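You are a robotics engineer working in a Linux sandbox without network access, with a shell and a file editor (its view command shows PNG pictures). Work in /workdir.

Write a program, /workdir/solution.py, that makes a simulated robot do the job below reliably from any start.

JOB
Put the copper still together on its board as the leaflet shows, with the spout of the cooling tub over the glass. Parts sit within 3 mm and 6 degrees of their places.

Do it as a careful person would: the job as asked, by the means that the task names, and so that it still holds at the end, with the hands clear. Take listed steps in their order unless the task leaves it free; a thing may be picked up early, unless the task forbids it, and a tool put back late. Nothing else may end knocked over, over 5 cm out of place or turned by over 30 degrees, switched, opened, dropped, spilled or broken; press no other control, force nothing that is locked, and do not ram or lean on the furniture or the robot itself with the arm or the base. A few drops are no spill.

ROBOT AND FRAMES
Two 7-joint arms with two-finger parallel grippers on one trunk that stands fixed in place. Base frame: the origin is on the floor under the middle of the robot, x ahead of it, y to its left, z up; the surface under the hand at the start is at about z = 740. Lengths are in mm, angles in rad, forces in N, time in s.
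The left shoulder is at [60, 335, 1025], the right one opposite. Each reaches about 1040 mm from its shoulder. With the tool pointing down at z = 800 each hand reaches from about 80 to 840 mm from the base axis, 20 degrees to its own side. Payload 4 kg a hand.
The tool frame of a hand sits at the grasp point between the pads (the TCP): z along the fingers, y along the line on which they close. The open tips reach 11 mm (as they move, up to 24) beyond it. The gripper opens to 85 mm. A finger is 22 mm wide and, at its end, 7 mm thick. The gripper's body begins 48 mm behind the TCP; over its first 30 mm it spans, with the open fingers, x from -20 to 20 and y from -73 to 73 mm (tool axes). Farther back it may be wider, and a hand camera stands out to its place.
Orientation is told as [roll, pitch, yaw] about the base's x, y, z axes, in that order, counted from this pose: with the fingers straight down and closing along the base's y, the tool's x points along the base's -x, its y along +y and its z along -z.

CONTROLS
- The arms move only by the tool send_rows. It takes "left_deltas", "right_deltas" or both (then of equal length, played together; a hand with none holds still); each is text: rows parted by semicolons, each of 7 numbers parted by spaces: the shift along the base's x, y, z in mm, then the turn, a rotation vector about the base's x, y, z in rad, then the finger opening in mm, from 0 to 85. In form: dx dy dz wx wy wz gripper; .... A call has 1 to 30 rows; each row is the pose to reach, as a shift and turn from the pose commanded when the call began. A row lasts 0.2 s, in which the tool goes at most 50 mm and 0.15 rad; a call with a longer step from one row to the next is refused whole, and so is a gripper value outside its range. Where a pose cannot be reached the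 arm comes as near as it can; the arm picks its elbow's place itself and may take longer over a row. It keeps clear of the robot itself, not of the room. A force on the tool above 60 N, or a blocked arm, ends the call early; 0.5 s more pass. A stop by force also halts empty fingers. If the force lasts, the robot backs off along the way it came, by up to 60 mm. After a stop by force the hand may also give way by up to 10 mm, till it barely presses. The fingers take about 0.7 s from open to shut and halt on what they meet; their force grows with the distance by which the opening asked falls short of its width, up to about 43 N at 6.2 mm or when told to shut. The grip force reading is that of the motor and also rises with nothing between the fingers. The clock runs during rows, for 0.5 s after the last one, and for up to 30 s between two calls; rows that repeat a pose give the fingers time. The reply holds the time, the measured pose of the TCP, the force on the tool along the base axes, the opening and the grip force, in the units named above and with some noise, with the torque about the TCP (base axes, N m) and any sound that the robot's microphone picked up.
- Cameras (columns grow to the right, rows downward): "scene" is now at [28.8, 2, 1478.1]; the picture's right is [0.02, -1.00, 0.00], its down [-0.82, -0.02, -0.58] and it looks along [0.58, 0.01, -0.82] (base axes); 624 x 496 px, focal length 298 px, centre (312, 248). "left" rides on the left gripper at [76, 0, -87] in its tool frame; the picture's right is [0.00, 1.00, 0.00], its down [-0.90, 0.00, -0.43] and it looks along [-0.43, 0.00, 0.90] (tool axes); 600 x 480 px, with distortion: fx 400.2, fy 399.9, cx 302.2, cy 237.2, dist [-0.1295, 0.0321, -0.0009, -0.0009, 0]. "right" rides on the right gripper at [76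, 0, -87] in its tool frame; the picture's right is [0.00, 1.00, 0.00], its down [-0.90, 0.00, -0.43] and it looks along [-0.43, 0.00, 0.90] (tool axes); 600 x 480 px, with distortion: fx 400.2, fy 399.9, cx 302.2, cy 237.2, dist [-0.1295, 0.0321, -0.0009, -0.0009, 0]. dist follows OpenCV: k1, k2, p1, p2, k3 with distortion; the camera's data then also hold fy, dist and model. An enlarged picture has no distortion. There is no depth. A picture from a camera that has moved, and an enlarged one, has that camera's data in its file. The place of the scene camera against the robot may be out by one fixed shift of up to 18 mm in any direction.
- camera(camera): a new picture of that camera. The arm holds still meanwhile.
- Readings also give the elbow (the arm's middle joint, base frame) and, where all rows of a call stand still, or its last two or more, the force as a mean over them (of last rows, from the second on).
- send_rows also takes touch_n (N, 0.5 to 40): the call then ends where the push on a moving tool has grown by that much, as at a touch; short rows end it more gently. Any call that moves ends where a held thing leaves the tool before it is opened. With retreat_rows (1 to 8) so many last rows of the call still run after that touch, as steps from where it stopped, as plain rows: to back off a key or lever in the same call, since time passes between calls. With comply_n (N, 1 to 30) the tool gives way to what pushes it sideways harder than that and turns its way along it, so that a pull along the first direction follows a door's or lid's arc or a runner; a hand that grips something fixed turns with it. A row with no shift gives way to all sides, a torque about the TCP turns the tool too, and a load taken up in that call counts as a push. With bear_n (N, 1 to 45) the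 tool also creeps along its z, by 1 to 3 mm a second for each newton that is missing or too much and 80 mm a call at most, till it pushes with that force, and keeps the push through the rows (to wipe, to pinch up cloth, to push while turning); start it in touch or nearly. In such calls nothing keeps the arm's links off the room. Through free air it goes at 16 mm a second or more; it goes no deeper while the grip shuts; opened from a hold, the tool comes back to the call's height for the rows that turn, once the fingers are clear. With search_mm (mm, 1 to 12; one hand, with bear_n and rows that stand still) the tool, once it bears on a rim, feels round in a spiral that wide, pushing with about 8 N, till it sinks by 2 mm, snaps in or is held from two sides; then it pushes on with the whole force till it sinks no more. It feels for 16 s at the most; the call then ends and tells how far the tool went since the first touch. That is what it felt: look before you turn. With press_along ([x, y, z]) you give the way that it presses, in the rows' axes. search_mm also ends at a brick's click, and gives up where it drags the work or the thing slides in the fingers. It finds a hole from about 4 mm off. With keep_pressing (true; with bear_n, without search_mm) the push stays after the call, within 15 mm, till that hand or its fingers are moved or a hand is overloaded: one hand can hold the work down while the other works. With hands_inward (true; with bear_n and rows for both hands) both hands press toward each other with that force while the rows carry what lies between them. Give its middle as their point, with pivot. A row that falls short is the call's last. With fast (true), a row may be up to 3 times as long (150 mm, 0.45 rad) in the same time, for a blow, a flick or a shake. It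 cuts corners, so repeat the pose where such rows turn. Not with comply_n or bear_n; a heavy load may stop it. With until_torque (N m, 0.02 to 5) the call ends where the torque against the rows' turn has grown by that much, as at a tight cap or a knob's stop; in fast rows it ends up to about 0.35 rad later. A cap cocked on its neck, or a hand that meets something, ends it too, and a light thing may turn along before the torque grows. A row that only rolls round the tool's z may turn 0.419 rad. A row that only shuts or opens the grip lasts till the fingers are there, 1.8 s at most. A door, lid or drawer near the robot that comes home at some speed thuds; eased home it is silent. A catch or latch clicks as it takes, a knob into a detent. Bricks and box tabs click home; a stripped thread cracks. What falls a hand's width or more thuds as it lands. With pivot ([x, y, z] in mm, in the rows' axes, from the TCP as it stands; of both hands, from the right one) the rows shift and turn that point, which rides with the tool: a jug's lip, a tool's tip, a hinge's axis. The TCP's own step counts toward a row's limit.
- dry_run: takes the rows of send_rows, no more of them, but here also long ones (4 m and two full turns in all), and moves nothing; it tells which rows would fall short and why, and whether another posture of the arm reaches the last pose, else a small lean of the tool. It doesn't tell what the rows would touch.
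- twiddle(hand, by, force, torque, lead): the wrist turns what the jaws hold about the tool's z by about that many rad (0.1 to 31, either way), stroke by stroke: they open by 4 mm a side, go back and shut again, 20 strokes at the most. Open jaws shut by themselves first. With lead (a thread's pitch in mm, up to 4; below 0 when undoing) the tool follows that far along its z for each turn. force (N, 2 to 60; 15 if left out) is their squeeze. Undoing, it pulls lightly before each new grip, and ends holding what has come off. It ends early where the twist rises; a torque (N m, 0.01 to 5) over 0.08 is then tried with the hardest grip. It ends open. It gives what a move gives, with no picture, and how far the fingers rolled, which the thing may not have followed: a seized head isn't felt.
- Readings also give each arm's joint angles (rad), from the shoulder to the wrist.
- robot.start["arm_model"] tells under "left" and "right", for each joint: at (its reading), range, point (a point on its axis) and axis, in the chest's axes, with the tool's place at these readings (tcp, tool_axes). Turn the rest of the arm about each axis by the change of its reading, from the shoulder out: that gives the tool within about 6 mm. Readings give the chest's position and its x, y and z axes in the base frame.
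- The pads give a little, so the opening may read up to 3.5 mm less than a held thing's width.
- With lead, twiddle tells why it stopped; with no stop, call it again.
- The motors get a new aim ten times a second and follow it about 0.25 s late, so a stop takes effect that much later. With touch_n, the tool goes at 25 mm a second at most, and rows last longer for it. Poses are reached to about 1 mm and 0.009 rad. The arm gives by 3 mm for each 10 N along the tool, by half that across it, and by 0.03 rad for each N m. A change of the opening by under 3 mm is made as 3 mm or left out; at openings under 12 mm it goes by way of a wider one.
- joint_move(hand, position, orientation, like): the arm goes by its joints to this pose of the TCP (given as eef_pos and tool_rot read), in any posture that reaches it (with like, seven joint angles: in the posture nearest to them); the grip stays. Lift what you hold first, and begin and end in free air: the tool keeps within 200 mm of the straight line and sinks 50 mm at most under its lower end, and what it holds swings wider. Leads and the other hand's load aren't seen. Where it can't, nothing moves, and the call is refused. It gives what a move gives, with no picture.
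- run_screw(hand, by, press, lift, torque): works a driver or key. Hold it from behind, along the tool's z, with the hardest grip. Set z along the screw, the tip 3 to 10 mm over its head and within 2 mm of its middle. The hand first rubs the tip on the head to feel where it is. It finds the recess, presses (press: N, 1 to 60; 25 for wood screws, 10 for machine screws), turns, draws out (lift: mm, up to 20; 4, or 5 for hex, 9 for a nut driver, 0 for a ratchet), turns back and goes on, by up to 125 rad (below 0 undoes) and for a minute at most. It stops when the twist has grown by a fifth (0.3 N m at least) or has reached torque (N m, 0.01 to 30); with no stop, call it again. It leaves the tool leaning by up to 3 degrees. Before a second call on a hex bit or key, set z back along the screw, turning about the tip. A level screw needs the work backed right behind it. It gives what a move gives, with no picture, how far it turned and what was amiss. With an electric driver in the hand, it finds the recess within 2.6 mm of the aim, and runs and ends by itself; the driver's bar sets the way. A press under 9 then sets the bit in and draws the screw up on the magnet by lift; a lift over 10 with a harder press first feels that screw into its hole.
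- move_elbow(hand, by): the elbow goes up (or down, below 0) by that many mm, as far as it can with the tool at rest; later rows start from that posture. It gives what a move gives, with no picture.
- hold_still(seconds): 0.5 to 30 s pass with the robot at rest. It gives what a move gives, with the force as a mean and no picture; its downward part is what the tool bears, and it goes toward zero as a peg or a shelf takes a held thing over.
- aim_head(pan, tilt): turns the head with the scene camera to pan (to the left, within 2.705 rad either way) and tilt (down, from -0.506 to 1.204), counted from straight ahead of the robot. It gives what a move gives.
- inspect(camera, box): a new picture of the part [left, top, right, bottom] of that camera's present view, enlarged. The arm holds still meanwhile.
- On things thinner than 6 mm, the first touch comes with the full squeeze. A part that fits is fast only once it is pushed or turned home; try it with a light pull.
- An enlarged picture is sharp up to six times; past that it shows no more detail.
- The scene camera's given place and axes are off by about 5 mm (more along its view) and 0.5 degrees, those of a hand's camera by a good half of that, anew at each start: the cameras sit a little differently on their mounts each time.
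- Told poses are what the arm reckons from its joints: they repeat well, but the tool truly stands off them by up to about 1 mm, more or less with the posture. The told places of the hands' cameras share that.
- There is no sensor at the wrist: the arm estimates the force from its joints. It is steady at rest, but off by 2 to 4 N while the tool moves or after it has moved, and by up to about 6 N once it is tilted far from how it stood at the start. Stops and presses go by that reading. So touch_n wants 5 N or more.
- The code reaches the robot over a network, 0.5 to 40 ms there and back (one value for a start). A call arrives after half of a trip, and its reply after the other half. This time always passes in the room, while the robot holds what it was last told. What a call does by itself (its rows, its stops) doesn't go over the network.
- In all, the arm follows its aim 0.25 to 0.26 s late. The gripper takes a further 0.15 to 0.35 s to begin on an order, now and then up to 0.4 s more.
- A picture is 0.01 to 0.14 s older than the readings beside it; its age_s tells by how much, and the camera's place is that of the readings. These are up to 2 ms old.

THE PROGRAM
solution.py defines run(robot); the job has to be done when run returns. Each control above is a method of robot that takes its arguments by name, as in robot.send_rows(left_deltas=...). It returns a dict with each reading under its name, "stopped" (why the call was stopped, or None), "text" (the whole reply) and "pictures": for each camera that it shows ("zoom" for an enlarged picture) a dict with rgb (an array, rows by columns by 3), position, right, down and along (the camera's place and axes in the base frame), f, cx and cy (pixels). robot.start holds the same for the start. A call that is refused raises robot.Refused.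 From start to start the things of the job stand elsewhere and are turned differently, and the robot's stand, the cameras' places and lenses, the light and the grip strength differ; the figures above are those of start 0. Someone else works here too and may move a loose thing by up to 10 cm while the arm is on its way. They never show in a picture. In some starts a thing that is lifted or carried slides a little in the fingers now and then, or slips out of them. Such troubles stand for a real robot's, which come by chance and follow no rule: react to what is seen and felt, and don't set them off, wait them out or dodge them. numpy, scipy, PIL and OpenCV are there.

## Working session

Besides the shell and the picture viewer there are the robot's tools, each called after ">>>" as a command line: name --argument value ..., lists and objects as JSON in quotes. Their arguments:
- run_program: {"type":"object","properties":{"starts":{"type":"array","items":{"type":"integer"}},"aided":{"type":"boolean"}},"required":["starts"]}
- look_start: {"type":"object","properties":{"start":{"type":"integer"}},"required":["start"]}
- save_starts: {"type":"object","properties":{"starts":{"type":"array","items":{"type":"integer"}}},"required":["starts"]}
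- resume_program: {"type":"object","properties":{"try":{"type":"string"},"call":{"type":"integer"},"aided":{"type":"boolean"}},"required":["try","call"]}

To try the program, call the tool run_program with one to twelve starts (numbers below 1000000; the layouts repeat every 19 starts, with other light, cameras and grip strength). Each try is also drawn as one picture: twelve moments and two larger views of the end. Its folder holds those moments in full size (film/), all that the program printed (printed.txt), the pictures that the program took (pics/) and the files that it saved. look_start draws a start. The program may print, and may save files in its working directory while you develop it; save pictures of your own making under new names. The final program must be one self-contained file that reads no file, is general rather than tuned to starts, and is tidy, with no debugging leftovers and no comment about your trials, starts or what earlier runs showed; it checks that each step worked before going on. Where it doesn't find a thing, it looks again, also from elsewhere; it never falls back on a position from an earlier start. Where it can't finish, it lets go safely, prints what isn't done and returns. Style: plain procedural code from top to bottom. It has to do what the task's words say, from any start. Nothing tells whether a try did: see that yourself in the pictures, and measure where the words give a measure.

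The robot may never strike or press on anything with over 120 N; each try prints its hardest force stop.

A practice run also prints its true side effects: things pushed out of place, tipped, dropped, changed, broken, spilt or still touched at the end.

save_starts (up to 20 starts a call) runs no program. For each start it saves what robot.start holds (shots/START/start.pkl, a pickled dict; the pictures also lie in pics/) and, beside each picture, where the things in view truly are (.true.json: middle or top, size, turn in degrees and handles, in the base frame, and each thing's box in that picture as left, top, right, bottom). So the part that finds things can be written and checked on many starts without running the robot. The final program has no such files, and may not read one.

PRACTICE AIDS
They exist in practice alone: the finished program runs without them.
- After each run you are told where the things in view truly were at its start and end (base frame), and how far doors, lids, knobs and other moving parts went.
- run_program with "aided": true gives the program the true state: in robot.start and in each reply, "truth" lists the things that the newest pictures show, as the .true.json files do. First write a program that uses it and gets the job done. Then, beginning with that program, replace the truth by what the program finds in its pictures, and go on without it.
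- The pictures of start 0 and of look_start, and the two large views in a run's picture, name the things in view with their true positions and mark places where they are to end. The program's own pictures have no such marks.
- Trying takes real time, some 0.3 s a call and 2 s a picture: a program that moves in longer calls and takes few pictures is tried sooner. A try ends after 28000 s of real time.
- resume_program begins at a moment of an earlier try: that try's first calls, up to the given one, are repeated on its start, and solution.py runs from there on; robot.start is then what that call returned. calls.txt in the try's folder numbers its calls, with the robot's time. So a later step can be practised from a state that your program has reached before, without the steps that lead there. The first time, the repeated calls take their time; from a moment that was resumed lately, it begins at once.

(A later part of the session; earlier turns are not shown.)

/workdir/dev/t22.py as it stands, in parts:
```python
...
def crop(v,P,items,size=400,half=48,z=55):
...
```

>>> run_program --starts '[125,126,127,128,129,130,131,132,133,134,135,136]'

```text
start 125: the program ran to its end; ended at 573 s after 480 calls; force stops 0; side effects: none; picture: runs/037_start125/film.png
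truly, at the start (base frame, mm): still board middle [412.0, -16.0, 753.0], turned -89.0 degrees; spirit burner middle [342.0, 413.0, 758.0], turned 75.0 degrees; iron tripod middle [274.0, 238.0, 767.0], turned 83.0 degrees; iron tripod middle [419.0, -345.0, 767.0], turned -88.0 degrees; copper boiler middle [450.0, 400.0, 783.0], turned 180.0 degrees; brass sieve middle [272.0, 98.0, 759.0], turned 152.0 degrees; onion head middle [548.0, 81.0, 777.0], turned -113.0 degrees; tasting glass middle [398.0, -571.0, 762.0], turned -15.0 degrees; cooling tub middle [611.0, -366.0, 781.0], turned -16.0 degrees; copper coil middle [599.0, -88.0, 792.0], turned -52.0 degrees; swan neck middle [287.0, -55.0, 799.0], turned -85.0 degrees; dial thermometer middle [504.0, -290.0, 754.0], turned 167.0 degrees; thermometer rest middle [280.0, -210.0, 749.0], turned -90.0 degrees; pipe rest middle [287.0, -55.0, 768.0], turned -85.0 degrees; leaflet middle [753.0, 263.0, 873.0], turned -91.0 degrees; cider bottle middle [830.0, -470.0, 890.0], turned -133.0 degrees
truly, at the end (base frame, mm): still board middle [412.0, -16.0, 753.0], turned -89.0 degrees; spirit burner middle [411.0, 78.0, 776.0], turned 59.0 degrees; iron tripod middle [408.0, 81.0, 785.0], turned 121.0 degrees; iron tripod middle [417.0, -73.0, 785.0], turned -29.0 degrees; copper boiler middle [411.0, 78.0, 847.0], turned 136.0 degrees; onion head middle [410.0, 79.0, 917.0], turned -110.0 degrees; tasting glass middle [415.0, -149.0, 780.0], turned 46.0 degrees; cooling tub middle [413.0, -85.0, 845.0], turned -89.0 degrees; copper coil middle [413.0, -71.0, 868.0], turned -88.0 degrees; swan neck middle [411.0, 3.0, 957.0], turned -89.0 degrees; dial thermometer middle [411.0, 52.0, 1009.0], turned -90.0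 degrees
The still is put together.

start 126: the program ran to its end; ended at 611 s after 487 calls; force stops 0; side effects: none; picture: runs/037_start126/film.png
truly, at the start (base frame, mm): still board middle [511.0, 73.0, 753.0], turned -94.0 degrees; spirit burner middle [630.0, 300.0, 758.0], turned 81.0 degrees; iron tripod middle [388.0, 336.0, 767.0], turned 72.0 degrees; iron tripod middle [493.0, -207.0, 767.0], turned 5.0 degrees; copper boiler middle [517.0, 503.0, 783.0], turned 25.0 degrees; brass sieve middle [665.0, 201.0, 759.0], turned -146.0 degrees; onion head middle [662.0, 55.0, 777.0], turned 9.0 degrees; tasting glass middle [477.0, -375.0, 762.0], turned 81.0 degrees; cooling tub middle [609.0, -383.0, 781.0], turned 83.0 degrees; copper coil middle [639.0, -204.0, 792.0], turned -6.0 degrees; swan neck middle [348.0, 36.0, 799.0], turned -89.0 degrees; dial thermometer middle [658.0, -50.0, 754.0], turned 26.0 degrees; pipe rest middle [348.0, 36.0, 768.0], turned -89.0 degrees; thermometer rest middle [380.0, -110.0, 749.0], turned -90.0 degrees; leaflet middle [865.0, 278.0, 873.0], turned -86.0 degrees
truly, at the end (base frame, mm): still board middle [511.0, 73.0, 753.0], turned -94.0 degrees; spirit burner middle [516.0, 168.0, 776.0], turned 65.0 degrees; iron tripod middle [521.0, 168.0, 785.0], turned -4.0 degrees; iron tripod middle [507.0, 23.0, 785.0], turned 87.0 degrees; copper boiler middle [517.0, 168.0, 847.0], turned -9.0 degrees; brass sieve middle [516.0, 168.0, 892.0], turned -149.0 degrees; onion head middle [517.0, 168.0, 917.0], turned 20.0 degrees; tasting glass middle [503.0, -59.0, 780.0], turned 122.0 degrees; cooling tub middle [505.0, 5.0, 845.0], turned -96.0 degrees; copper coil middle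 [507.0, 19.0, 868.0], turned -93.0 degrees; swan neck middle [512.0, 93.0, 957.0], turned -94.0 degrees; dial thermometer middle [515.0, 142.0, 1009.0], turned -94.0 degrees
The still is put together.

start 127: the program ran to its end; ended at 611 s after 487 calls; force stops 0; side effects: none; picture: runs/037_start127/film.png
truly, at the start (base frame, mm): still board middle [404.0, 39.0, 753.0], turned -88.0 degrees; spirit burner middle [433.0, 401.0, 758.0], turned -36.0 degrees; iron tripod middle [305.0, 344.0, 767.0], turned 2.0 degrees; iron tripod middle [320.0, -241.0, 767.0], turned -167.0 degrees; copper boiler middle [461.0, 570.0, 783.0], turned -37.0 degrees; brass sieve middle [249.0, 213.0, 759.0], turned 161.0 degrees; onion head middle [585.0, 158.0, 777.0], turned -146.0 degrees; tasting glass middle [353.0, -371.0, 762.0], turned 43.0 degrees; cooling tub middle [542.0, -292.0, 781.0], turned 71.0 degrees; copper coil middle [582.0, -115.0, 792.0], turned 142.0 degrees; swan neck middle [277.0, 67.0, 799.0], turned -88.0 degrees; dial thermometer middle [242.0, -111.0, 754.0], turned -101.0 degrees; thermometer rest middle [280.0, -110.0, 749.0], turned -90.0 degrees; pipe rest middle [277.0, 67.0, 768.0], turned -88.0 degrees; cider bottle middle [830.0, -370.0, 890.0], turned -133.0 degrees; cider bottle middle [800.0, -480.0, 890.0], turned -129.0 degrees
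truly, at the end (base frame, mm): still board middle [404.0, 39.0, 753.0], turned -88.0 degrees; spirit burner middle [401.0, 134.0, 776.0], turned -79.0 degrees; iron tripod middle [404.0, 134.0, 785.0], turned 2.0 degrees; iron tripod middle [403.0, -17.0, 785.0], turned -148.0 degrees; copper boiler middle [400.0, 134.0, 847.0], turned -94.0 degrees; onion head middle [401.0, 135.0, 917.0], turned -129.0 degrees; tasting glass middle [409.0, -93.0, 780.0], turned 119.0 degrees; cooling tub middle [407.0, -29.0, 845.0], turned -87.0 degrees; copper coil middle [406.0, -16.0, 868.0], turned -83.0 degrees; swan neck middle [403.0, 59.0, 957.0], turned -88.0 degrees; dial thermometer middle [401.0, 108.0, 1009.0], turned -87.0 degrees
The still is put together.

start 128: the program ran to its end; ended at 727 s after 581 calls; force stops 0; side effects: none; picture: runs/037_start128/film.png
truly, at the start (base frame, mm): still board middle [430.0, -65.0, 753.0], turned 91.0 degrees; spirit burner middle [569.0, 95.0, 758.0], turned -64.0 degrees; iron tripod middle [344.0, 216.0, 767.0], turned -105.0 degrees; iron tripod middle [311.0, -412.0, 767.0], turned 136.0 degrees; copper boiler middle [444.0, 376.0, 783.0], turned -89.0 degrees; brass sieve middle [230.0, 163.0, 759.0], turned 14.0 degrees; onion head middle [489.0, 188.0, 777.0], turned -71.0 degrees; tasting glass middle [513.0, -325.0, 762.0], turned 77.0 degrees; cooling tub middle [351.0, -606.0, 781.0], turned 78.0 degrees; copper coil middle [642.0, -237.0, 792.0], turned 117.0 degrees; swan neck middle [269.0, -52.0, 799.0], turned -82.0 degrees; dial thermometer middle [242.0, -193.0, 754.0], turned -104.0 degrees; leaflet middle [755.0, 238.0, 873.0], turned -91.0 degrees; cider bottle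 middle [830.0, -520.0, 890.0], turned -133.0 degrees; cider bottle middle [800.0, -630.0, 890.0], turned -129.0 degrees; pipe rest middle [269.0, -52.0, 768.0], turned -82.0 degrees
truly, at the end (base frame, mm): still board middle [430.0, -65.0, 753.0], turned 91.0 degrees; spirit burner middle [433.0, -159.0, 776.0], turned -76.0 degrees; iron tripod middle [429.0, -14.0, 785.0], turned -89.0 degrees; iron tripod middle [429.0, -159.0, 785.0], turned -179.0 degrees; copper boiler middle [433.0, -160.0, 847.0], turned -146.0 degrees; onion head middle [432.0, -159.0, 917.0], turned -103.0 degrees; tasting glass middle [427.0, 69.0, 780.0], turned 123.0 degrees; cooling tub middle [429.0, 4.0, 845.0], turned 92.0 degrees; copper coil middle [428.0, -10.0, 868.0], turned 93.0 degrees; swan neck middle [431.0, -84.0, 957.0], turned 92.0 degrees; dial thermometer middle [432.0, -133.0, 1009.0], turned 92.0 degrees
Trying again: the boiler slipped out of the fingers
Trying again: the head is not where it was
Trying again: the head slipped out of the fingers
The still is put together.

start 129: the program ran to its end; ended at 641 s after 499 calls; force stops 0; side effects: none; picture: runs/037_start129/film.png
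truly, at the start (base frame, mm): still board middle [548.0, 24.0, 753.0], turned -172.0 degrees; spirit burner middle [497.0, 599.0, 758.0], turned -37.0 degrees; iron tripod middle [413.0, 381.0, 767.0], turned 108.0 degrees; iron tripod middle [333.0, -229.0, 767.0], turned 43.0 degrees; copper boiler middle [604.0, 465.0, 783.0], turned -89.0 degrees; brass sieve middle [324.0, 254.0, 759.0], turned -101.0 degrees; onion head middle [619.0, 300.0, 777.0], turned 129.0 degrees; tasting glass middle [447.0, -286.0, 762.0], turned 72.0 degrees; cooling tub middle [619.0, -369.0, 781.0], turned 72.0 degrees; copper coil middle [644.0, -144.0, 792.0], turned 155.0 degrees; swan neck middle [291.0, 83.0, 799.0], turned -90.0 degrees; dial thermometer middle [543.0, 187.0, 754.0], turned -100.0 degrees; pipe rest middle [291.0, 83.0, 768.0], turned -90.0 degrees; thermometer rest middle [330.0, -60.0, 749.0], turned -90.0 degrees; leaflet middle [811.0, 413.0, 873.0], turned -96.0 degrees; cider bottle middle [880.0, -320.0, 890.0], turned -133.0 degrees
truly, at the end (base frame, mm): still board middle [548.0, 24.0, 753.0], turned -172.0 degrees; iron tripod middle [638.0, 39.0, 785.0], turned 158.0 degrees; iron tripod middle [498.0, 16.0, 785.0], turned 9.0 degrees; copper boiler middle [642.0, 37.0, 847.0], turned -128.0 degrees; onion head middle [642.0, 37.0, 917.0], turned 107.0 degrees; tasting glass middle [417.0, 4.0, 780.0], turned 110.0 degrees; cooling tub middle [481.0, 14.0, 845.0], turned -171.0 degrees; copper coil middle [493.0, 15.0, 868.0], turned -169.0 degrees; swan neck middle [568.0, 26.0, 957.0], turned -172.0 degrees; dial thermometer middle [616.0, 34.0, 1009.0], turned -171.0 degrees
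The still is put together.

start 130: the program ran to its end; ended at 644 s after 514 calls; force stops 0; side effects: none; picture: runs/037_start130/film.png
truly, at the start (base frame, mm): still board middle [456.0, -124.0, 753.0], turned -94.0 degrees; spirit burner middle [348.0, 283.0, 758.0], turned -10.0 degrees; iron tripod middle [319.0, 169.0, 767.0], turned 128.0 degrees; iron tripod middle [387.0, -426.0, 767.0], turned -116.0 degrees; copper boiler middle [546.0, 343.0, 783.0], turned -27.0 degrees; brass sieve middle [490.0, 133.0, 759.0], turned -165.0 degrees; onion head middle [622.0, -150.0, 777.0], turned -145.0 degrees; tasting glass middle [583.0, -546.0, 762.0], turned -117.0 degrees; cooling tub middle [577.0, -440.0, 781.0], turned -175.0 degrees; copper coil middle [625.0, -282.0, 792.0], turned 4.0 degrees; swan neck middle [259.0, -38.0, 799.0], turned -84.0 degrees; dial thermometer middle [269.0, -341.0, 754.0], turned -51.0 degrees; pipe rest middle [259.0, -38.0, 768.0], turned -84.0 degrees; cider bottle middle [800.0, -630.0, 890.0], turned -129.0 degrees; cider bottle middle [830.0, -520.0, 890.0], turned -133.0 degrees; thermometer rest middle [280.0, -260.0, 749.0], turned -90.0 degrees
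truly, at the end (base frame, mm): still board middle [456.0, -124.0, 753.0], turned -94.0 degrees; spirit burner middle [463.0, -30.0, 776.0], turned -44.0 degrees; iron tripod middle [462.0, -26.0, 785.0], turned 116.0 degrees; iron tripod middle [455.0, -181.0, 785.0], turned -34.0 degrees; copper boiler middle [464.0, -29.0, 847.0], turned -74.0 degrees; brass sieve middle [462.0, -29.0, 892.0], turned 176.0 degrees; onion head middle [463.0, -30.0, 917.0], turned -119.0 degrees; tasting glass middle [446.0, -257.0, 780.0], turned -92.0 degrees; cooling tub middle [451.0, -193.0, 845.0], turned -94.0 degrees; copper coil middle [451.0, -180.0, 868.0], turned -93.0 degrees; swan neck middle [457.0, -106.0, 957.0], turned -94.0 degrees; dial thermometer middle [460.0, -57.0, 1009.0], turned -94.0 degrees
The still is put together.

start 131: the program ran to its end; ended at 605 s after 493 calls; force stops 0; side effects: none; picture: runs/037_start131/film.png
truly, at the start (base frame, mm): still board middle [427.0, 153.0, 753.0], turned -88.0 degrees; spirit burner middle [312.0, 292.0, 758.0], turned -167.0 degrees; iron tripod middle [345.0, 401.0, 767.0], turned -179.0 degrees; iron tripod middle [343.0, -164.0, 767.0], turned 0.0 degrees; copper boiler middle [345.0, 557.0, 783.0], turned 167.0 degrees; brass sieve middle [474.0, 376.0, 759.0], turned -62.0 degrees; onion head middle [602.0, 194.0, 777.0], turned -89.0 degrees; tasting glass middle [352.0, -303.0, 762.0], turned -169.0 degrees; cooling tub middle [583.0, -261.0, 781.0], turned 119.0 degrees; copper coil middle [613.0, 81.0, 792.0], turned -168.0 degrees; swan neck middle [283.0, 150.0, 799.0], turned -88.0 degrees; dial thermometer middle [340.0, -63.0, 754.0], turned -88.0 degrees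; cider bottle middle [830.0, -270.0, 890.0], turned -133.0 degrees; thermometer rest middle [280.0, -10.0, 749.0], turned -90.0 degrees; pipe rest middle [283.0, 150.0, 768.0], turned -88.0 degrees; leaflet middle [660.0, 515.0, 873.0], turned -86.0 degrees
truly, at the end (base frame, mm): still board middle [426.0, 153.0, 753.0], turned -88.0 degrees; spirit burner middle [425.0, 249.0, 776.0], turned -135.0 degrees; iron tripod middle [421.0, 251.0, 785.0], turned 122.0 degrees; iron tripod middle [431.0, 96.0, 785.0], turned -28.0 degrees; copper boiler middle [423.0, 248.0, 847.0], turned 109.0 degrees; brass sieve middle [423.0, 247.0, 892.0], turned -75.0 degrees; onion head middle [423.0, 248.0, 917.0], turned -88.0 degrees; tasting glass middle [430.0, 21.0, 780.0], turned -107.0 degrees; cooling tub middle [429.0, 85.0, 845.0], turned -85.0 degrees; copper coil middle [428.0, 98.0, 868.0], turned -91.0 degrees; swan neck middle [426.0, 174.0, 957.0], turned -88.0 degrees; dial thermometer middle [424.0, 223.0, 1009.0], turned -88.0 degrees
The still is put together.

start 132: the program ran to its end; ended at 595 s after 480 calls; force stops 0; side effects: none; picture: runs/037_start132/film.png
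truly, at the start (base frame, mm): still board middle [506.0, -36.0, 753.0], turned -90.0 degrees; spirit burner middle [659.0, -62.0, 758.0], turned -94.0 degrees; iron tripod middle [517.0, 226.0, 767.0], turned 157.0 degrees; iron tripod middle [452.0, -441.0, 767.0], turned -3.0 degrees; copper boiler middle [590.0, 437.0, 783.0], turned -68.0 degrees; brass sieve middle [413.0, 368.0, 759.0], turned 66.0 degrees; onion head middle [660.0, 164.0, 777.0], turned 35.0 degrees; tasting glass middle [348.0, -409.0, 762.0], turned -96.0 degrees; cooling tub middle [602.0, -484.0, 781.0], turned 52.0 degrees; copper coil middle [660.0, -286.0, 792.0], turned -73.0 degrees; swan neck middle [382.0, 54.0, 799.0], turned -92.0 degrees; dial thermometer middle [546.0, -283.0, 754.0], turned 8.0 degrees; pipe rest middle [382.0, 54.0, 768.0], turned -92.0 degrees; thermometer rest middle [380.0, -210.0, 749.0], turned -90.0 degrees; leaflet middle [854.0, 194.0, 873.0], turned -95.0 degrees; cider bottle middle [930.0, -470.0, 890.0], turned -133.0 degrees
truly, at the end (base frame, mm): still board middle [506.0, -36.0, 753.0], turned -90.0 degrees; spirit burner middle [506.0, 59.0, 776.0], turned -78.0 degrees; iron tripod middle [504.0, 62.0, 785.0], turned 120.0 degrees; iron tripod middle [506.0, -87.0, 785.0], turned 90.0 degrees; copper boiler middle [506.0, 60.0, 847.0], turned -113.0 degrees; brass sieve middle [505.0, 60.0, 892.0], turned 39.0 degrees; onion head middle [505.0, 59.0, 917.0], turned 22.0 degrees; tasting glass middle [508.0, -169.0, 780.0], turned -155.0 degrees; cooling tub middle [506.0, -103.0, 845.0], turned -90.0 degrees; copper coil middle [507.0, -91.0, 868.0], turned -91.0 degrees; swan neck middle [506.0, -15.0, 957.0], turned -90.0 degrees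; dial thermometer middle [506.0, 33.0, 1009.0], turned -89.0 degrees
The still is put together.

start 133: the program ran to its end; ended at 612 s after 485 calls; force stops 0; side effects: none; picture: runs/037_start133/film.png
truly, at the start (base frame, mm): still board middle [496.0, 104.0, 753.0], turned -93.0 degrees; spirit burner middle [401.0, 508.0, 758.0], turned 161.0 degrees; iron tripod middle [492.0, 380.0, 767.0], turned -53.0 degrees; iron tripod middle [380.0, -398.0, 767.0], turned 60.0 degrees; copper boiler middle [660.0, 401.0, 783.0], turned -79.0 degrees; brass sieve middle [666.0, 172.0, 759.0], turned -4.0 degrees; onion head middle [686.0, 51.0, 777.0], turned 86.0 degrees; tasting glass middle [473.0, -140.0, 762.0], turned 116.0 degrees; cooling tub middle [733.0, -125.0, 781.0], turned 87.0 degrees; copper coil middle [542.0, -287.0, 792.0], turned -63.0 degrees; swan neck middle [377.0, -2.0, 799.0], turned -89.0 degrees; dial thermometer middle [354.0, 219.0, 754.0], turned 68.0 degrees; thermometer rest middle [380.0, -160.0, 749.0], turned -90.0 degrees; pipe rest middle [377.0, -2.0, 768.0], turned -89.0 degrees
truly, at the end (base frame, mm): still board middle [496.0, 104.0, 753.0], turned -93.0 degrees; iron tripod middle [499.0, 196.0, 785.0], turned -123.0 degrees; iron tripod middle [493.0, 53.0, 785.0], turned 87.0 degrees; copper boiler middle [500.0, 198.0, 847.0], turned -97.0 degrees; brass sieve middle [501.0, 199.0, 892.0], turned -8.0 degrees; onion head middle [501.0, 198.0, 917.0], turned 99.0 degrees; tasting glass middle [489.0, -29.0, 780.0], turned 127.0 degrees; cooling tub middle [493.0, 35.0, 845.0], turned -93.0 degrees; copper coil middle [493.0, 48.0, 868.0], turned -92.0 degrees; swan neck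 middle [497.0, 123.0, 957.0], turned -93.0 degrees; dial thermometer middle [499.0, 171.0, 1009.0], turned -93.0 degrees
The still is put together.

start 134: the program ran to its end; ended at 693 s after 544 calls; force stops 0; side effects: none; picture: runs/037_start134/film.png
truly, at the start (base frame, mm): still board middle [709.0, 58.0, 753.0], turned 92.0 degrees; spirit burner middle [502.0, 405.0, 758.0], turned 123.0 degrees; iron tripod middle [443.0, 261.0, 767.0], turned 173.0 degrees; iron tripod middle [466.0, -272.0, 767.0], turned 21.0 degrees; copper boiler middle [645.0, 510.0, 783.0], turned -99.0 degrees; brass sieve middle [572.0, 35.0, 759.0], turned -4.0 degrees; onion head middle [559.0, 214.0, 777.0], turned -10.0 degrees; tasting glass middle [765.0, -261.0, 762.0], turned -154.0 degrees; cooling tub middle [649.0, -427.0, 781.0], turned -41.0 degrees; copper coil middle [558.0, -101.0, 792.0], turned 87.0 degrees; swan neck middle [433.0, 57.0, 799.0], turned -84.0 degrees; dial thermometer middle [367.0, -40.0, 754.0], turned -87.0 degrees; pipe rest middle [433.0, 57.0, 768.0], turned -84.0 degrees; thermometer rest middle [430.0, -110.0, 749.0], turned -90.0 degrees
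truly, at the end (base frame, mm): still board middle [709.0, 58.0, 753.0], turned 92.0 degrees; spirit burner middle [712.0, -37.0, 776.0], turned 19.0 degrees; iron tripod middle [704.0, 115.0, 785.0], turned 152.0 degrees; iron tripod middle [713.0, -34.0, 785.0], turned 62.0 degrees; copper boiler middle [712.0, -37.0, 847.0], turned -127.0 degrees; brass sieve middle [712.0, -37.0, 892.0], turned -49.0 degrees; onion head middle [712.0, -36.0, 917.0], turned -40.0 degrees; tasting glass middle [705.0, 191.0, 780.0], turned 163.0 degrees; cooling tub middle [706.0, 126.0, 845.0], turned 92.0 degrees; copper coil middle [708.0, 113.0, 868.0], turned 94.0 degrees; swan neck middle [710.0, 39.0, 957.0], turned 92.0 degrees; dial thermometer middle [711.0, -9.0, 1009.0], turned 92.0 degrees
Trying again: the burner did not go in
The still is put together.

start 135: the program ran to its end; ended at 623 s after 498 calls; force stops 0; side effects: none; picture: runs/037_start135/film.png
truly, at the start (base frame, mm): still board middle [398.0, -42.0, 753.0], turned -88.0 degrees; spirit burner middle [253.0, 379.0, 758.0], turned 116.0 degrees; iron tripod middle [332.0, 236.0, 767.0], turned 157.0 degrees; iron tripod middle [290.0, -399.0, 767.0], turned -97.0 degrees; copper boiler middle [470.0, 412.0, 783.0], turned 129.0 degrees; brass sieve middle [254.0, 93.0, 759.0], turned 17.0 degrees; onion head middle [509.0, 238.0, 777.0], turned 14.0 degrees; tasting glass middle [607.0, -363.0, 762.0], turned -131.0 degrees; cooling tub middle [468.0, -327.0, 781.0], turned 11.0 degrees; copper coil middle [603.0, -81.0, 792.0], turned 121.0 degrees; swan neck middle [256.0, -74.0, 799.0], turned -90.0 degrees; dial thermometer middle [393.0, -558.0, 754.0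], turned 51.0 degrees; leaflet middle [695.0, 343.0, 873.0], turned -90.0 degrees; cider bottle middle [830.0, -470.0, 890.0], turned -133.0 degrees; thermometer rest middle [280.0, -210.0, 749.0], turned -90.0 degrees; cider bottle middle [800.0, -580.0, 890.0], turned -129.0 degrees
truly, at the end (base frame, mm): still board middle [398.0, -42.0, 753.0], turned -88.0 degrees; iron tripod middle [393.0, 56.0, 785.0], turned 122.0 degrees; iron tripod middle [403.0, -99.0, 785.0], turned -28.0 degrees; copper boiler middle [395.0, 53.0, 847.0], turned 74.0 degrees; onion head middle [394.0, 53.0, 917.0], turned -14.0 degrees; tasting glass middle [402.0, -175.0, 780.0], turned -98.0 degrees; cooling tub middle [400.0, -111.0, 845.0], turned -88.0 degrees; copper coil middle [399.0, -97.0, 868.0], turned -88.0 degrees; swan neck middle [396.0, -22.0, 957.0], turned -88.0 degrees; dial thermometer middle [394.0, 28.0, 1009.0], turned -89.0 degrees
Trying again: the coil is not where it was
The still is put together.

start 136: the program ran to its end; ended at 641 s after 523 calls; force stops 0; side effects: none; picture: runs/037_start136/film.png
truly, at the start (base frame, mm): still board middle [475.0, 2.0, 753.0], turned 96.0 degrees; spirit burner middle [391.0, 480.0, 758.0], turned 160.0 degrees; iron tripod middle [381.0, 310.0, 767.0], turned -6.0 degrees; iron tripod middle [320.0, -289.0, 767.0], turned -175.0 degrees; copper boiler middle [562.0, 412.0, 783.0], turned 88.0 degrees; brass sieve middle [305.0, 182.0, 759.0], turned 9.0 degrees; onion head middle [580.0, 256.0, 777.0], turned 69.0 degrees; tasting glass middle [436.0, -438.0, 762.0], turned 155.0 degrees; cooling tub middle [733.0, -331.0, 781.0], turned 171.0 degrees; copper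 coil middle [659.0, -166.0, 792.0], turned 100.0 degrees; swan neck middle [339.0, -1.0, 799.0], turned -94.0 degrees; dial thermometer middle [449.0, -319.0, 754.0], turned 12.0 degrees; thermometer rest middle [330.0, -160.0, 749.0], turned -90.0 degrees; pipe rest middle [339.0, -1.0, 768.0], turned -94.0 degrees; leaflet middle [827.0, 192.0, 873.0], turned -96.0 degrees
truly, at the end (base frame, mm): still board middle [475.0, 2.0, 753.0], turned 96.0 degrees; iron tripod middle [470.0, 53.0, 785.0], turned -84.0 degrees; iron tripod middle [482.0, -92.0, 785.0], turned -174.0 degrees; copper boiler middle [486.0, -92.0, 847.0], turned 35.0 degrees; onion head middle [486.0, -92.0, 917.0], turned 31.0 degrees; tasting glass middle [461.0, 134.0, 780.0], turned -153.0 degrees; cooling tub middle [468.0, 71.0, 845.0], turned 96.0 degrees; copper coil middle [469.0, 58.0, 868.0], turned 97.0 degrees; swan neck middle [477.0, -17.0, 957.0], turned 96.0 degrees; dial thermometer middle [483.0, -66.0, 1009.0], turned 96.0 degrees
The still is put together.
```

```bash
cd /workdir && cmp solution.py old/still8.py && wc -l solution.py && ls && ls -d */ | head -50 && cat dev/judge.py
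```

```text
1779 solution.py
__pycache__
dev
log.txt
mont.py
old
pics
runs
shots
solution.py
src
start0
__pycache__/
dev/
old/
pics/
runs/
shots/
src/
start0/
"""Judges the rounded 'truly, at the end' lines (stdin: 'N: text' per line)."""
import sys,re,numpy as np
SEAT={'spirit burner':(-95,776,None),'copper boiler':(-95,847,None),'brass sieve':(-95,892,None),'onion head':(-95,917,None),'tasting glass':(133,780,None),
'cooling tub':(55,845,13.5),'copper coil':(55,868,0),'swan neck':(-20,957,0),'dial thermometer':(-69,1009,0),'iron tripod':(None,785,3.6)}
for line in sys.stdin:
    if not line.strip(): continue
    tag,text=line.split(':',1)
    it=[(n.strip(),np.array([float(x) for x in p.split(',')]),float(t)) for n,p,t in re.findall(r'([a-z ]+) middle \[([^\]]*)\], turned (-?[\d.]+)',text)]
    b=[i for i in it if i[0]=='still board'][0]; a=np.radians(b[2]); ex=np.array([np.cos(a),np.sin(a)]); out=[]; worst=0
    for n,p,t in it:
        if n not in SEAT: continue
        x,z,off=SEAT[n]; c=p[:2]-(off or 0)*np.array([np.cos(np.radians(t)),np.sin(np.radians(t))])
        if x is None:
            x=-95 if (c-b[1][:2])@ex<0 else 55; d=(t-b[2]-(90 if x<0 else 60)+60)%120-60
        else: d=(t-b[2]+180)%360-180 if off is not None else 0
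        e=np.hypot(np.linalg.norm(c-b[1][:2]-x*ex),p[2]-z); worst=max(worst,e)
        out.append('%s %.1f/%.0f'%(n.split()[-1][:4],e,d))
    print(tag,'worst %.1f'%worst,'|',' '.join(out))
```

```bash
cd /workdir && ls -dt $(find . -maxdepth 2 -type d -name '*037*') 2>/dev/null | head -20; find . -maxdepth 3 -path '*037*' | head -40
```

```text
./runs/037_start128
./runs/037_start130
./runs/037_start135
./runs/037_start134
./runs/037_start131
./runs/037_start129
./runs/037_start127
./runs/037_start136
./runs/037_start126
./runs/037_start125
./runs/037_start132
./runs/037_start133
./runs/037_start132
./runs/037_start132/film
./runs/037_start132/calls.txt
./runs/037_start132/solution.py
./runs/037_start132/printed.txt
./runs/037_start132/pics
./runs/037_start132/film.png
./runs/037_start127
./runs/037_start127/film
./runs/037_start127/calls.txt
./runs/037_start127/solution.py
./runs/037_start127/printed.txt
./runs/037_start127/pics
./runs/037_start127/film.png
./runs/037_start134
./runs/037_start134/film
./runs/037_start134/calls.txt
./runs/037_start134/solution.py
./runs/037_start134/printed.txt
./runs/037_start134/pics
./runs/037_start134/film.png
./runs/037_start125
./runs/037_start125/film
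./runs/037_start125/calls.txt
./runs/037_start125/solution.py
./runs/037_start125/printed.txt
./runs/037_start125/pics
./runs/037_start125/film.png
./runs/037_start135
./runs/037_start135/film
./runs/037_start135/calls.txt
./runs/037_start135/solution.py
./runs/037_start135/printed.txt
./runs/037_start135/pics
./runs/037_start135/film.png
./runs/037_start131
./runs/037_start131/film
./runs/037_start131/calls.txt
./runs/037_start131/solution.py
./runs/037_start131/printed.txt
```

```bash
cd /workdir && for s in 125 126 127 128 129 130 131 132 133 134 135 136; do echo "== $s"; cmp runs/037_start$s/solution.py solution.py; cat runs/037_start$s/printed.txt | tail -12; done; tail -30 log.txt
```

```text
== 125
The still is put together.
== 126
The still is put together.
== 127
The still is put together.
== 128
Trying again: the boiler slipped out of the fingers
Trying again: the head is not where it was
Trying again: the head slipped out of the fingers
The still is put together.
== 129
The still is put together.
== 130
The still is put together.
== 131
The still is put together.
== 132
The still is put together.
== 133
The still is put together.
== 134
Trying again: the burner did not go in
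The still is put together.
== 135
Trying again: the coil is not where it was
The still is put together.
== 136
The still is put together.
  #476 pause ([272.5, -49.3, 825.9], 23.3, [0.9, -1.1, -0.5])
  #477 r 1 rows [0.0, 0.0, 0.0] -> [272.4, -49.3, 825.9] [0.0, 0.0, -1.62] w11.3 F[2.0, -1.0, -0.0] 
  #478 pause ([272.4, -49.3, 825.9], 11.3, [2.1, -0.8, -0.6])
  #479 r 5 rows [0.0, 0.0, 20.0] -> [273.0, -49.0, 845.9] [0.0, 0.0, -1.62] w11.3 F[2.0, -0.0, -1.0] 
  #480 pause ([272.9, -49.2, 846.0], 11.3, [1.2, -0.3, -1.0])
#481 inhand neck 0.78 change ([1.0, -0.6, -2.4], [-0.3, -0.1, 0.2]) ([0.5, 0.5, 1.6], -0.0)
#481 PLAN neck 0 right 11.5 depth 12.3 tipz 50.9 lean [0.01, 0.01] span/bend/roll/twist [[378.0, 561.0], [0.6, 1.2], [0.6, 0.8], [-0.0, 0.0]]  0.1s
  #483 r 11 rows [141.8, 54.0, 170.2] -> [415.3, 4.7, 1016.3] [-0.01, -0.0, -1.58] w11.5 F[1.0, -0.0, -2.0] 
  #484 pause ([414.9, 4.6, 1016.5], 11.5, [1.0, -0.4, -1.7])
#485 inhand neck 0.71 change ([-0.2, -0.4, 5.8], [0.5, -0.6, -0.1]) ([-1.9, 0.2, 3.2], -1.0)
  #486 pause ([414.9, 4.6, 1016.4], 11.5, [1.1, -0.4, -1.6])
#487 still 0.54 change ([-0.1, 0.1, -0.0], [-0.0, -0.0, 0.2]) ([-1.2, -0.3, -0.0], -0.0)
  #488 r 1 rows [0.3, 0.2, -2.2] -> [414.7, 5.3, 1014.4] [0.0, 0.01, -1.57] w11.5 F[1.0, -0.0, -1.0] 
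  #489 r 2 rows [0.0, -0.1, -8.1] -> [414.9, 5.2, 1006.2] [0.0, 0.01, -1.57] w11.5 F[1.0, 1.0, -0.0] 
  #490 pause ([414.8, 5.1, 1006.2], 11.5, [0.7, 0.8, -0.4])
  #491 r 9 rows [-0.0, -0.0, -17.8] {'touch_n': 15}-> [415.0, 5.2, 989.7] [0.0, 0.02, -1.57] w11.5 F[1.0, -0.0, 2.0] 
  #492 pause ([415.0, 5.2, 989.7], 11.5, [1.2, -0.2, 2.0])
  #493 r 1 rows [0.0, 0.0, 0.0] -> [414.8, 4.8, 987.7] [0.0, 0.02, -1.57] w21.6 F[2.0, -0.0, 0.0] 
  #494 pause ([414.8, 4.9, 987.9], 21.6, [1.9, -0.3, 0.1])
  #495 r 6 rows [-0.1, -0.8, 55.0] -> [414.8, 3.5, 1043.3] [0.0, 0.02, -1.57] w21.6 F[0.0, 1.0, 0.0] 
#495 PUT neck
  #496 pause ([414.8, 3.7, 1042.7], 21.6, [0.0, 1.0, 0.3])
#497 examine neck True 1 views [0.62, 0.62] ([414.5, 6.1, 908.4], [-0.0, 0.0, -90.2]) ([-0.5, 1.1, 1.4], -0.0) off ([-0.4, 0.6, -0.0], [-0.0, 0.0, 0.1])
  #499 r 14 rows [138.7, -266.7, -169.2] -> [553.1, -261.8, 873.8] [0.0, -0.2, -2.88] w21.6 F[3.0, 0.0, -1.0] 
  #500 pause ([553.2, -261.9, 873.7], 21.6, [3.0, 0.5, -1.2])
   dial True [0.76] ([-0.8, -0.2, 0.0], -0.0)
#501 examine thermometer True 1 views [0.74, 0.74] ([535.2, -266.2, 740.0], [-0.0, -0.0, -85.1]) ([-0.8, -0.2, 0.0], -0.0) off 
#501 PLAN thermometer 0 right 30 depth 13 tipz 18.0 lean [0.0, 0.0] span/bend/roll/twist [[485.0, 617.0], [0.7, 1.4], [1.3, 0.5], [-0.0, -0.0]]  0.6s
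  #503 r 9 rows [-18.2, -3.7, -57.3] -> [535.1, -265.4, 816.8] [0.0, 0.0, -1.74] w42.5 F[2.0, -0.0, -0.0] 
real 112 s
```

View /workdir/runs/037_start128/film.png

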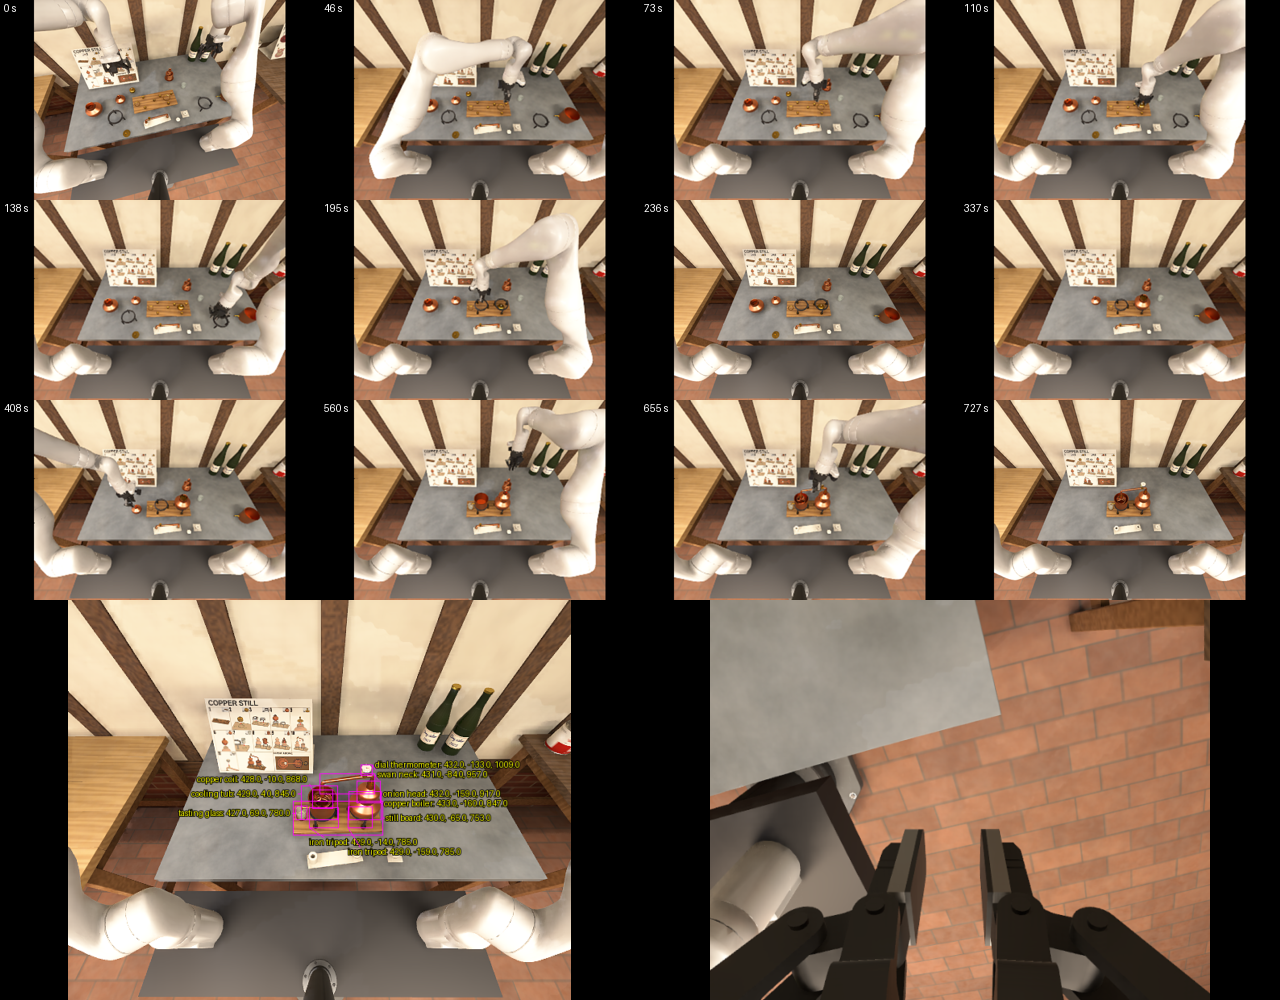

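View /workdir/runs/037_start127/film.png

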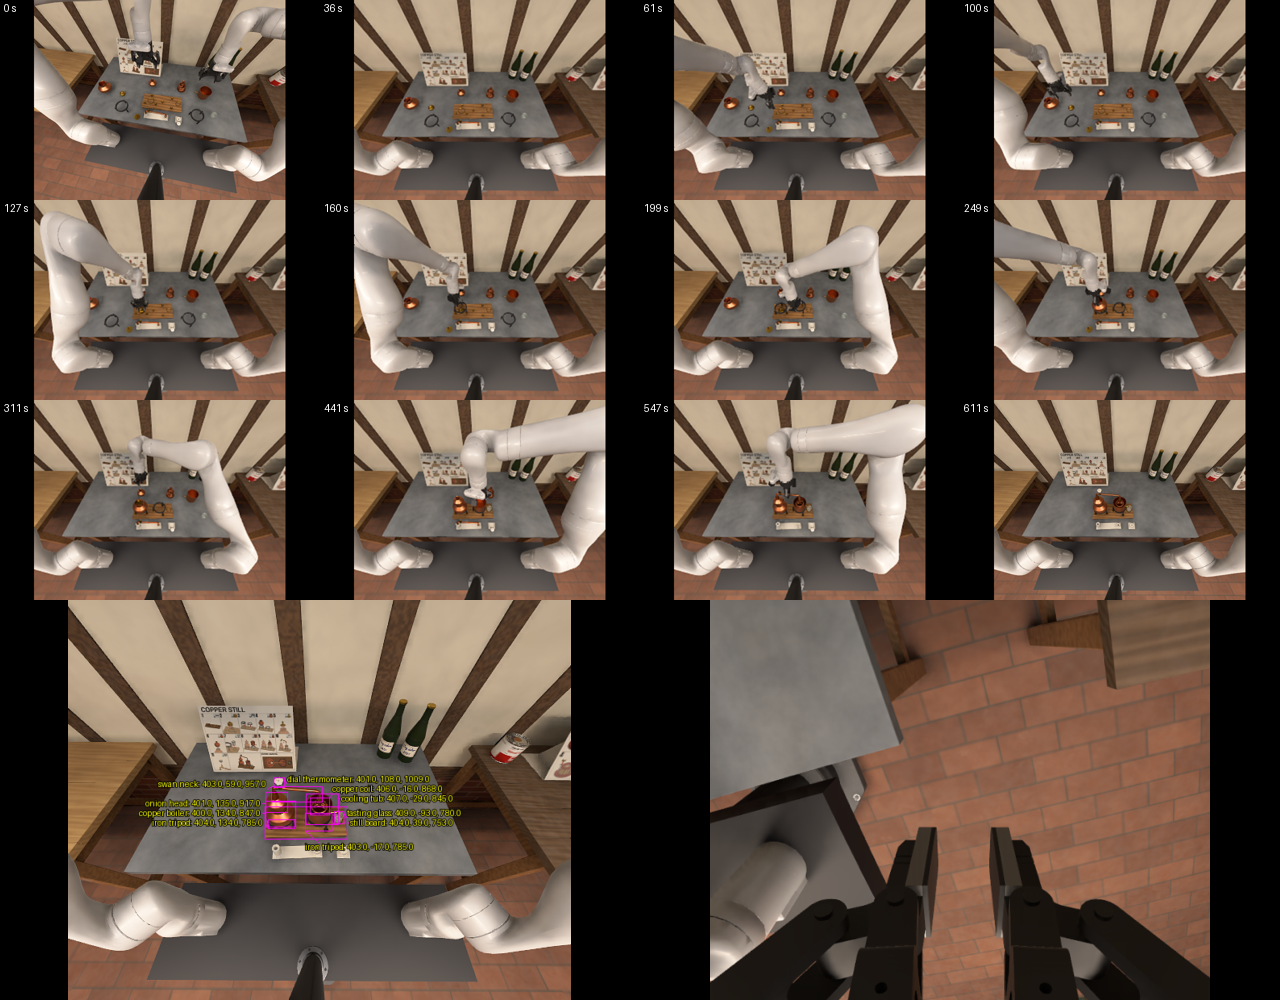

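```bash
cd /workdir && python - <<'E'
from PIL import Image, ImageDraw
import glob
out=Image.new('RGB',(4*420,3*330))
for i,s in enumerate(range(125,137)):
    fs=sorted(glob.glob(f'runs/037_start{s}/film/*'))
    if i==0: print(fs)
    im=Image.open(f'runs/037_start{s}/film.png').crop((0,400,1280,600)).crop((960,0,1280,200))
    cand=[f for f in fs if 'end' not in f]
    im=Image.open(cand[-1]).convert('RGB')
    w,h=im.size
    im=im.crop((int(w*.27),int(h*.25),int(w*.75),int(h*.72))).resize((420,330),Image.LANCZOS)
    ImageDraw.Draw(im).text((4,4),str(s),fill=(0,0,255))
    out.paste(im,((i%4)*420,(i//4)*330))
out.save('/tmp/ends037.png')
E
```

```text
['runs/037_start125/film/00_0s.png', 'runs/037_start125/film/01_34s.png', 'runs/037_start125/film/02_69s.png', 'runs/037_start125/film/03_94s.png', 'runs/037_start125/film/04_117s.png', 'runs/037_start125/film/05_148s.png', 'runs/037_start125/film/06_197s.png', 'runs/037_start125/film/07_247s.png', 'runs/037_start125/film/08_310s.png', 'runs/037_start125/film/09_382s.png', 'runs/037_start125/film/10_498s.png', 'runs/037_start125/film/11_573s.png']
```

View /tmp/ends037.png

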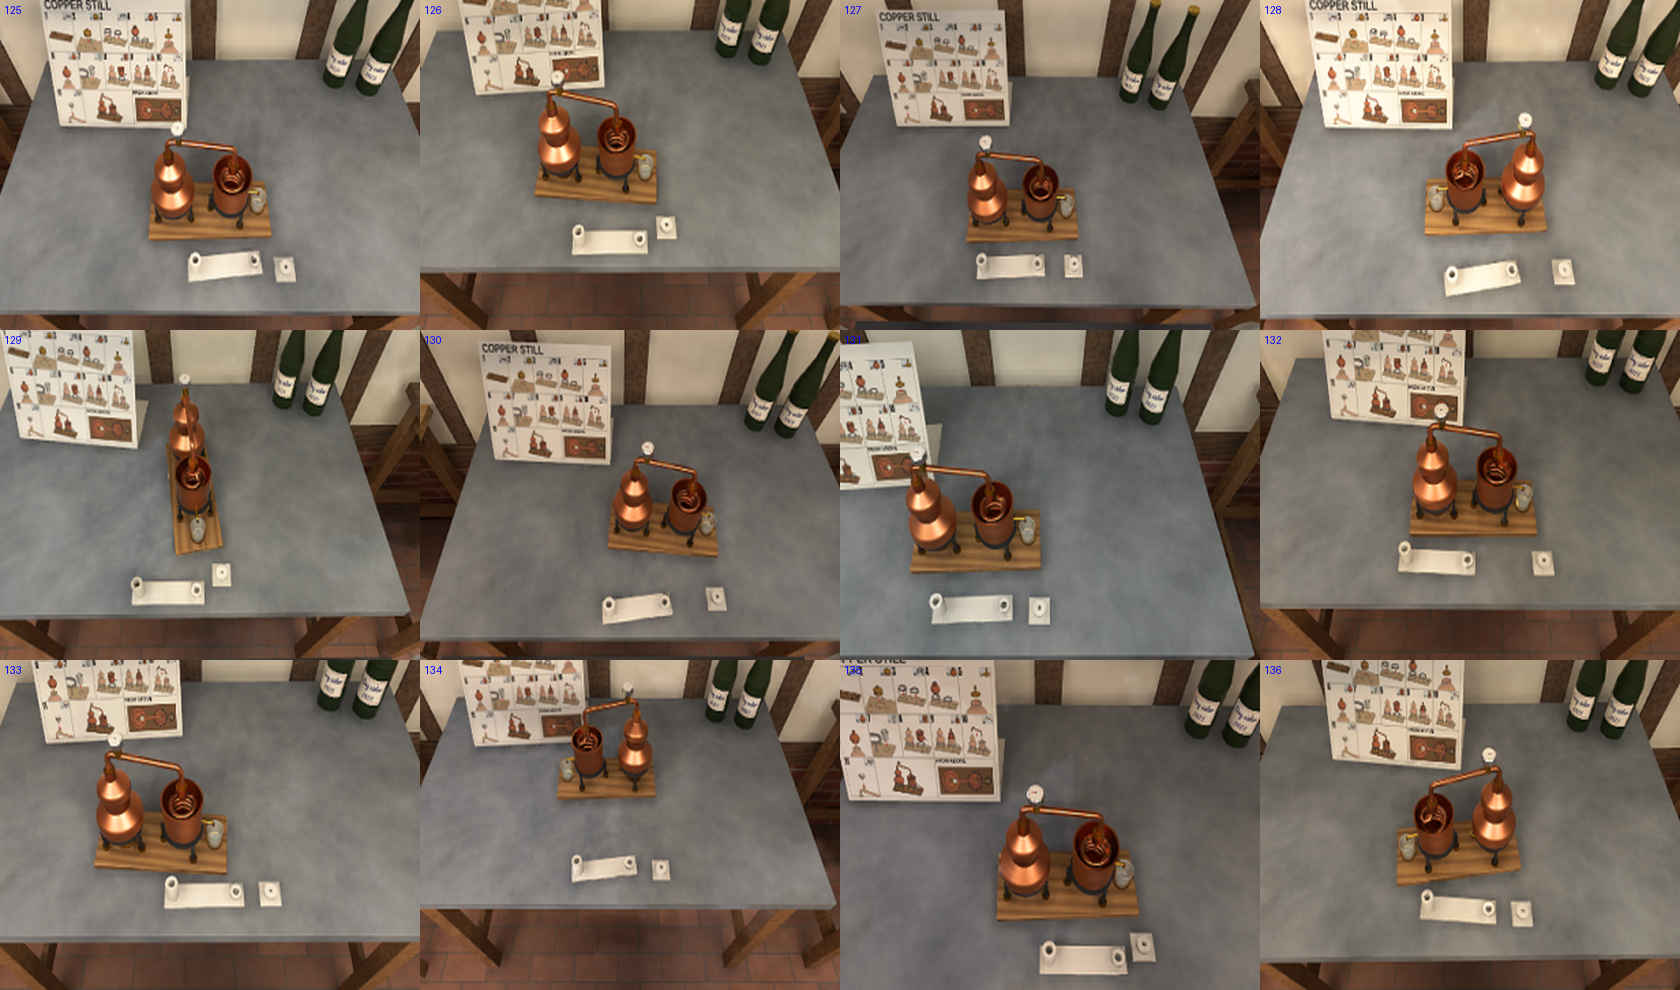

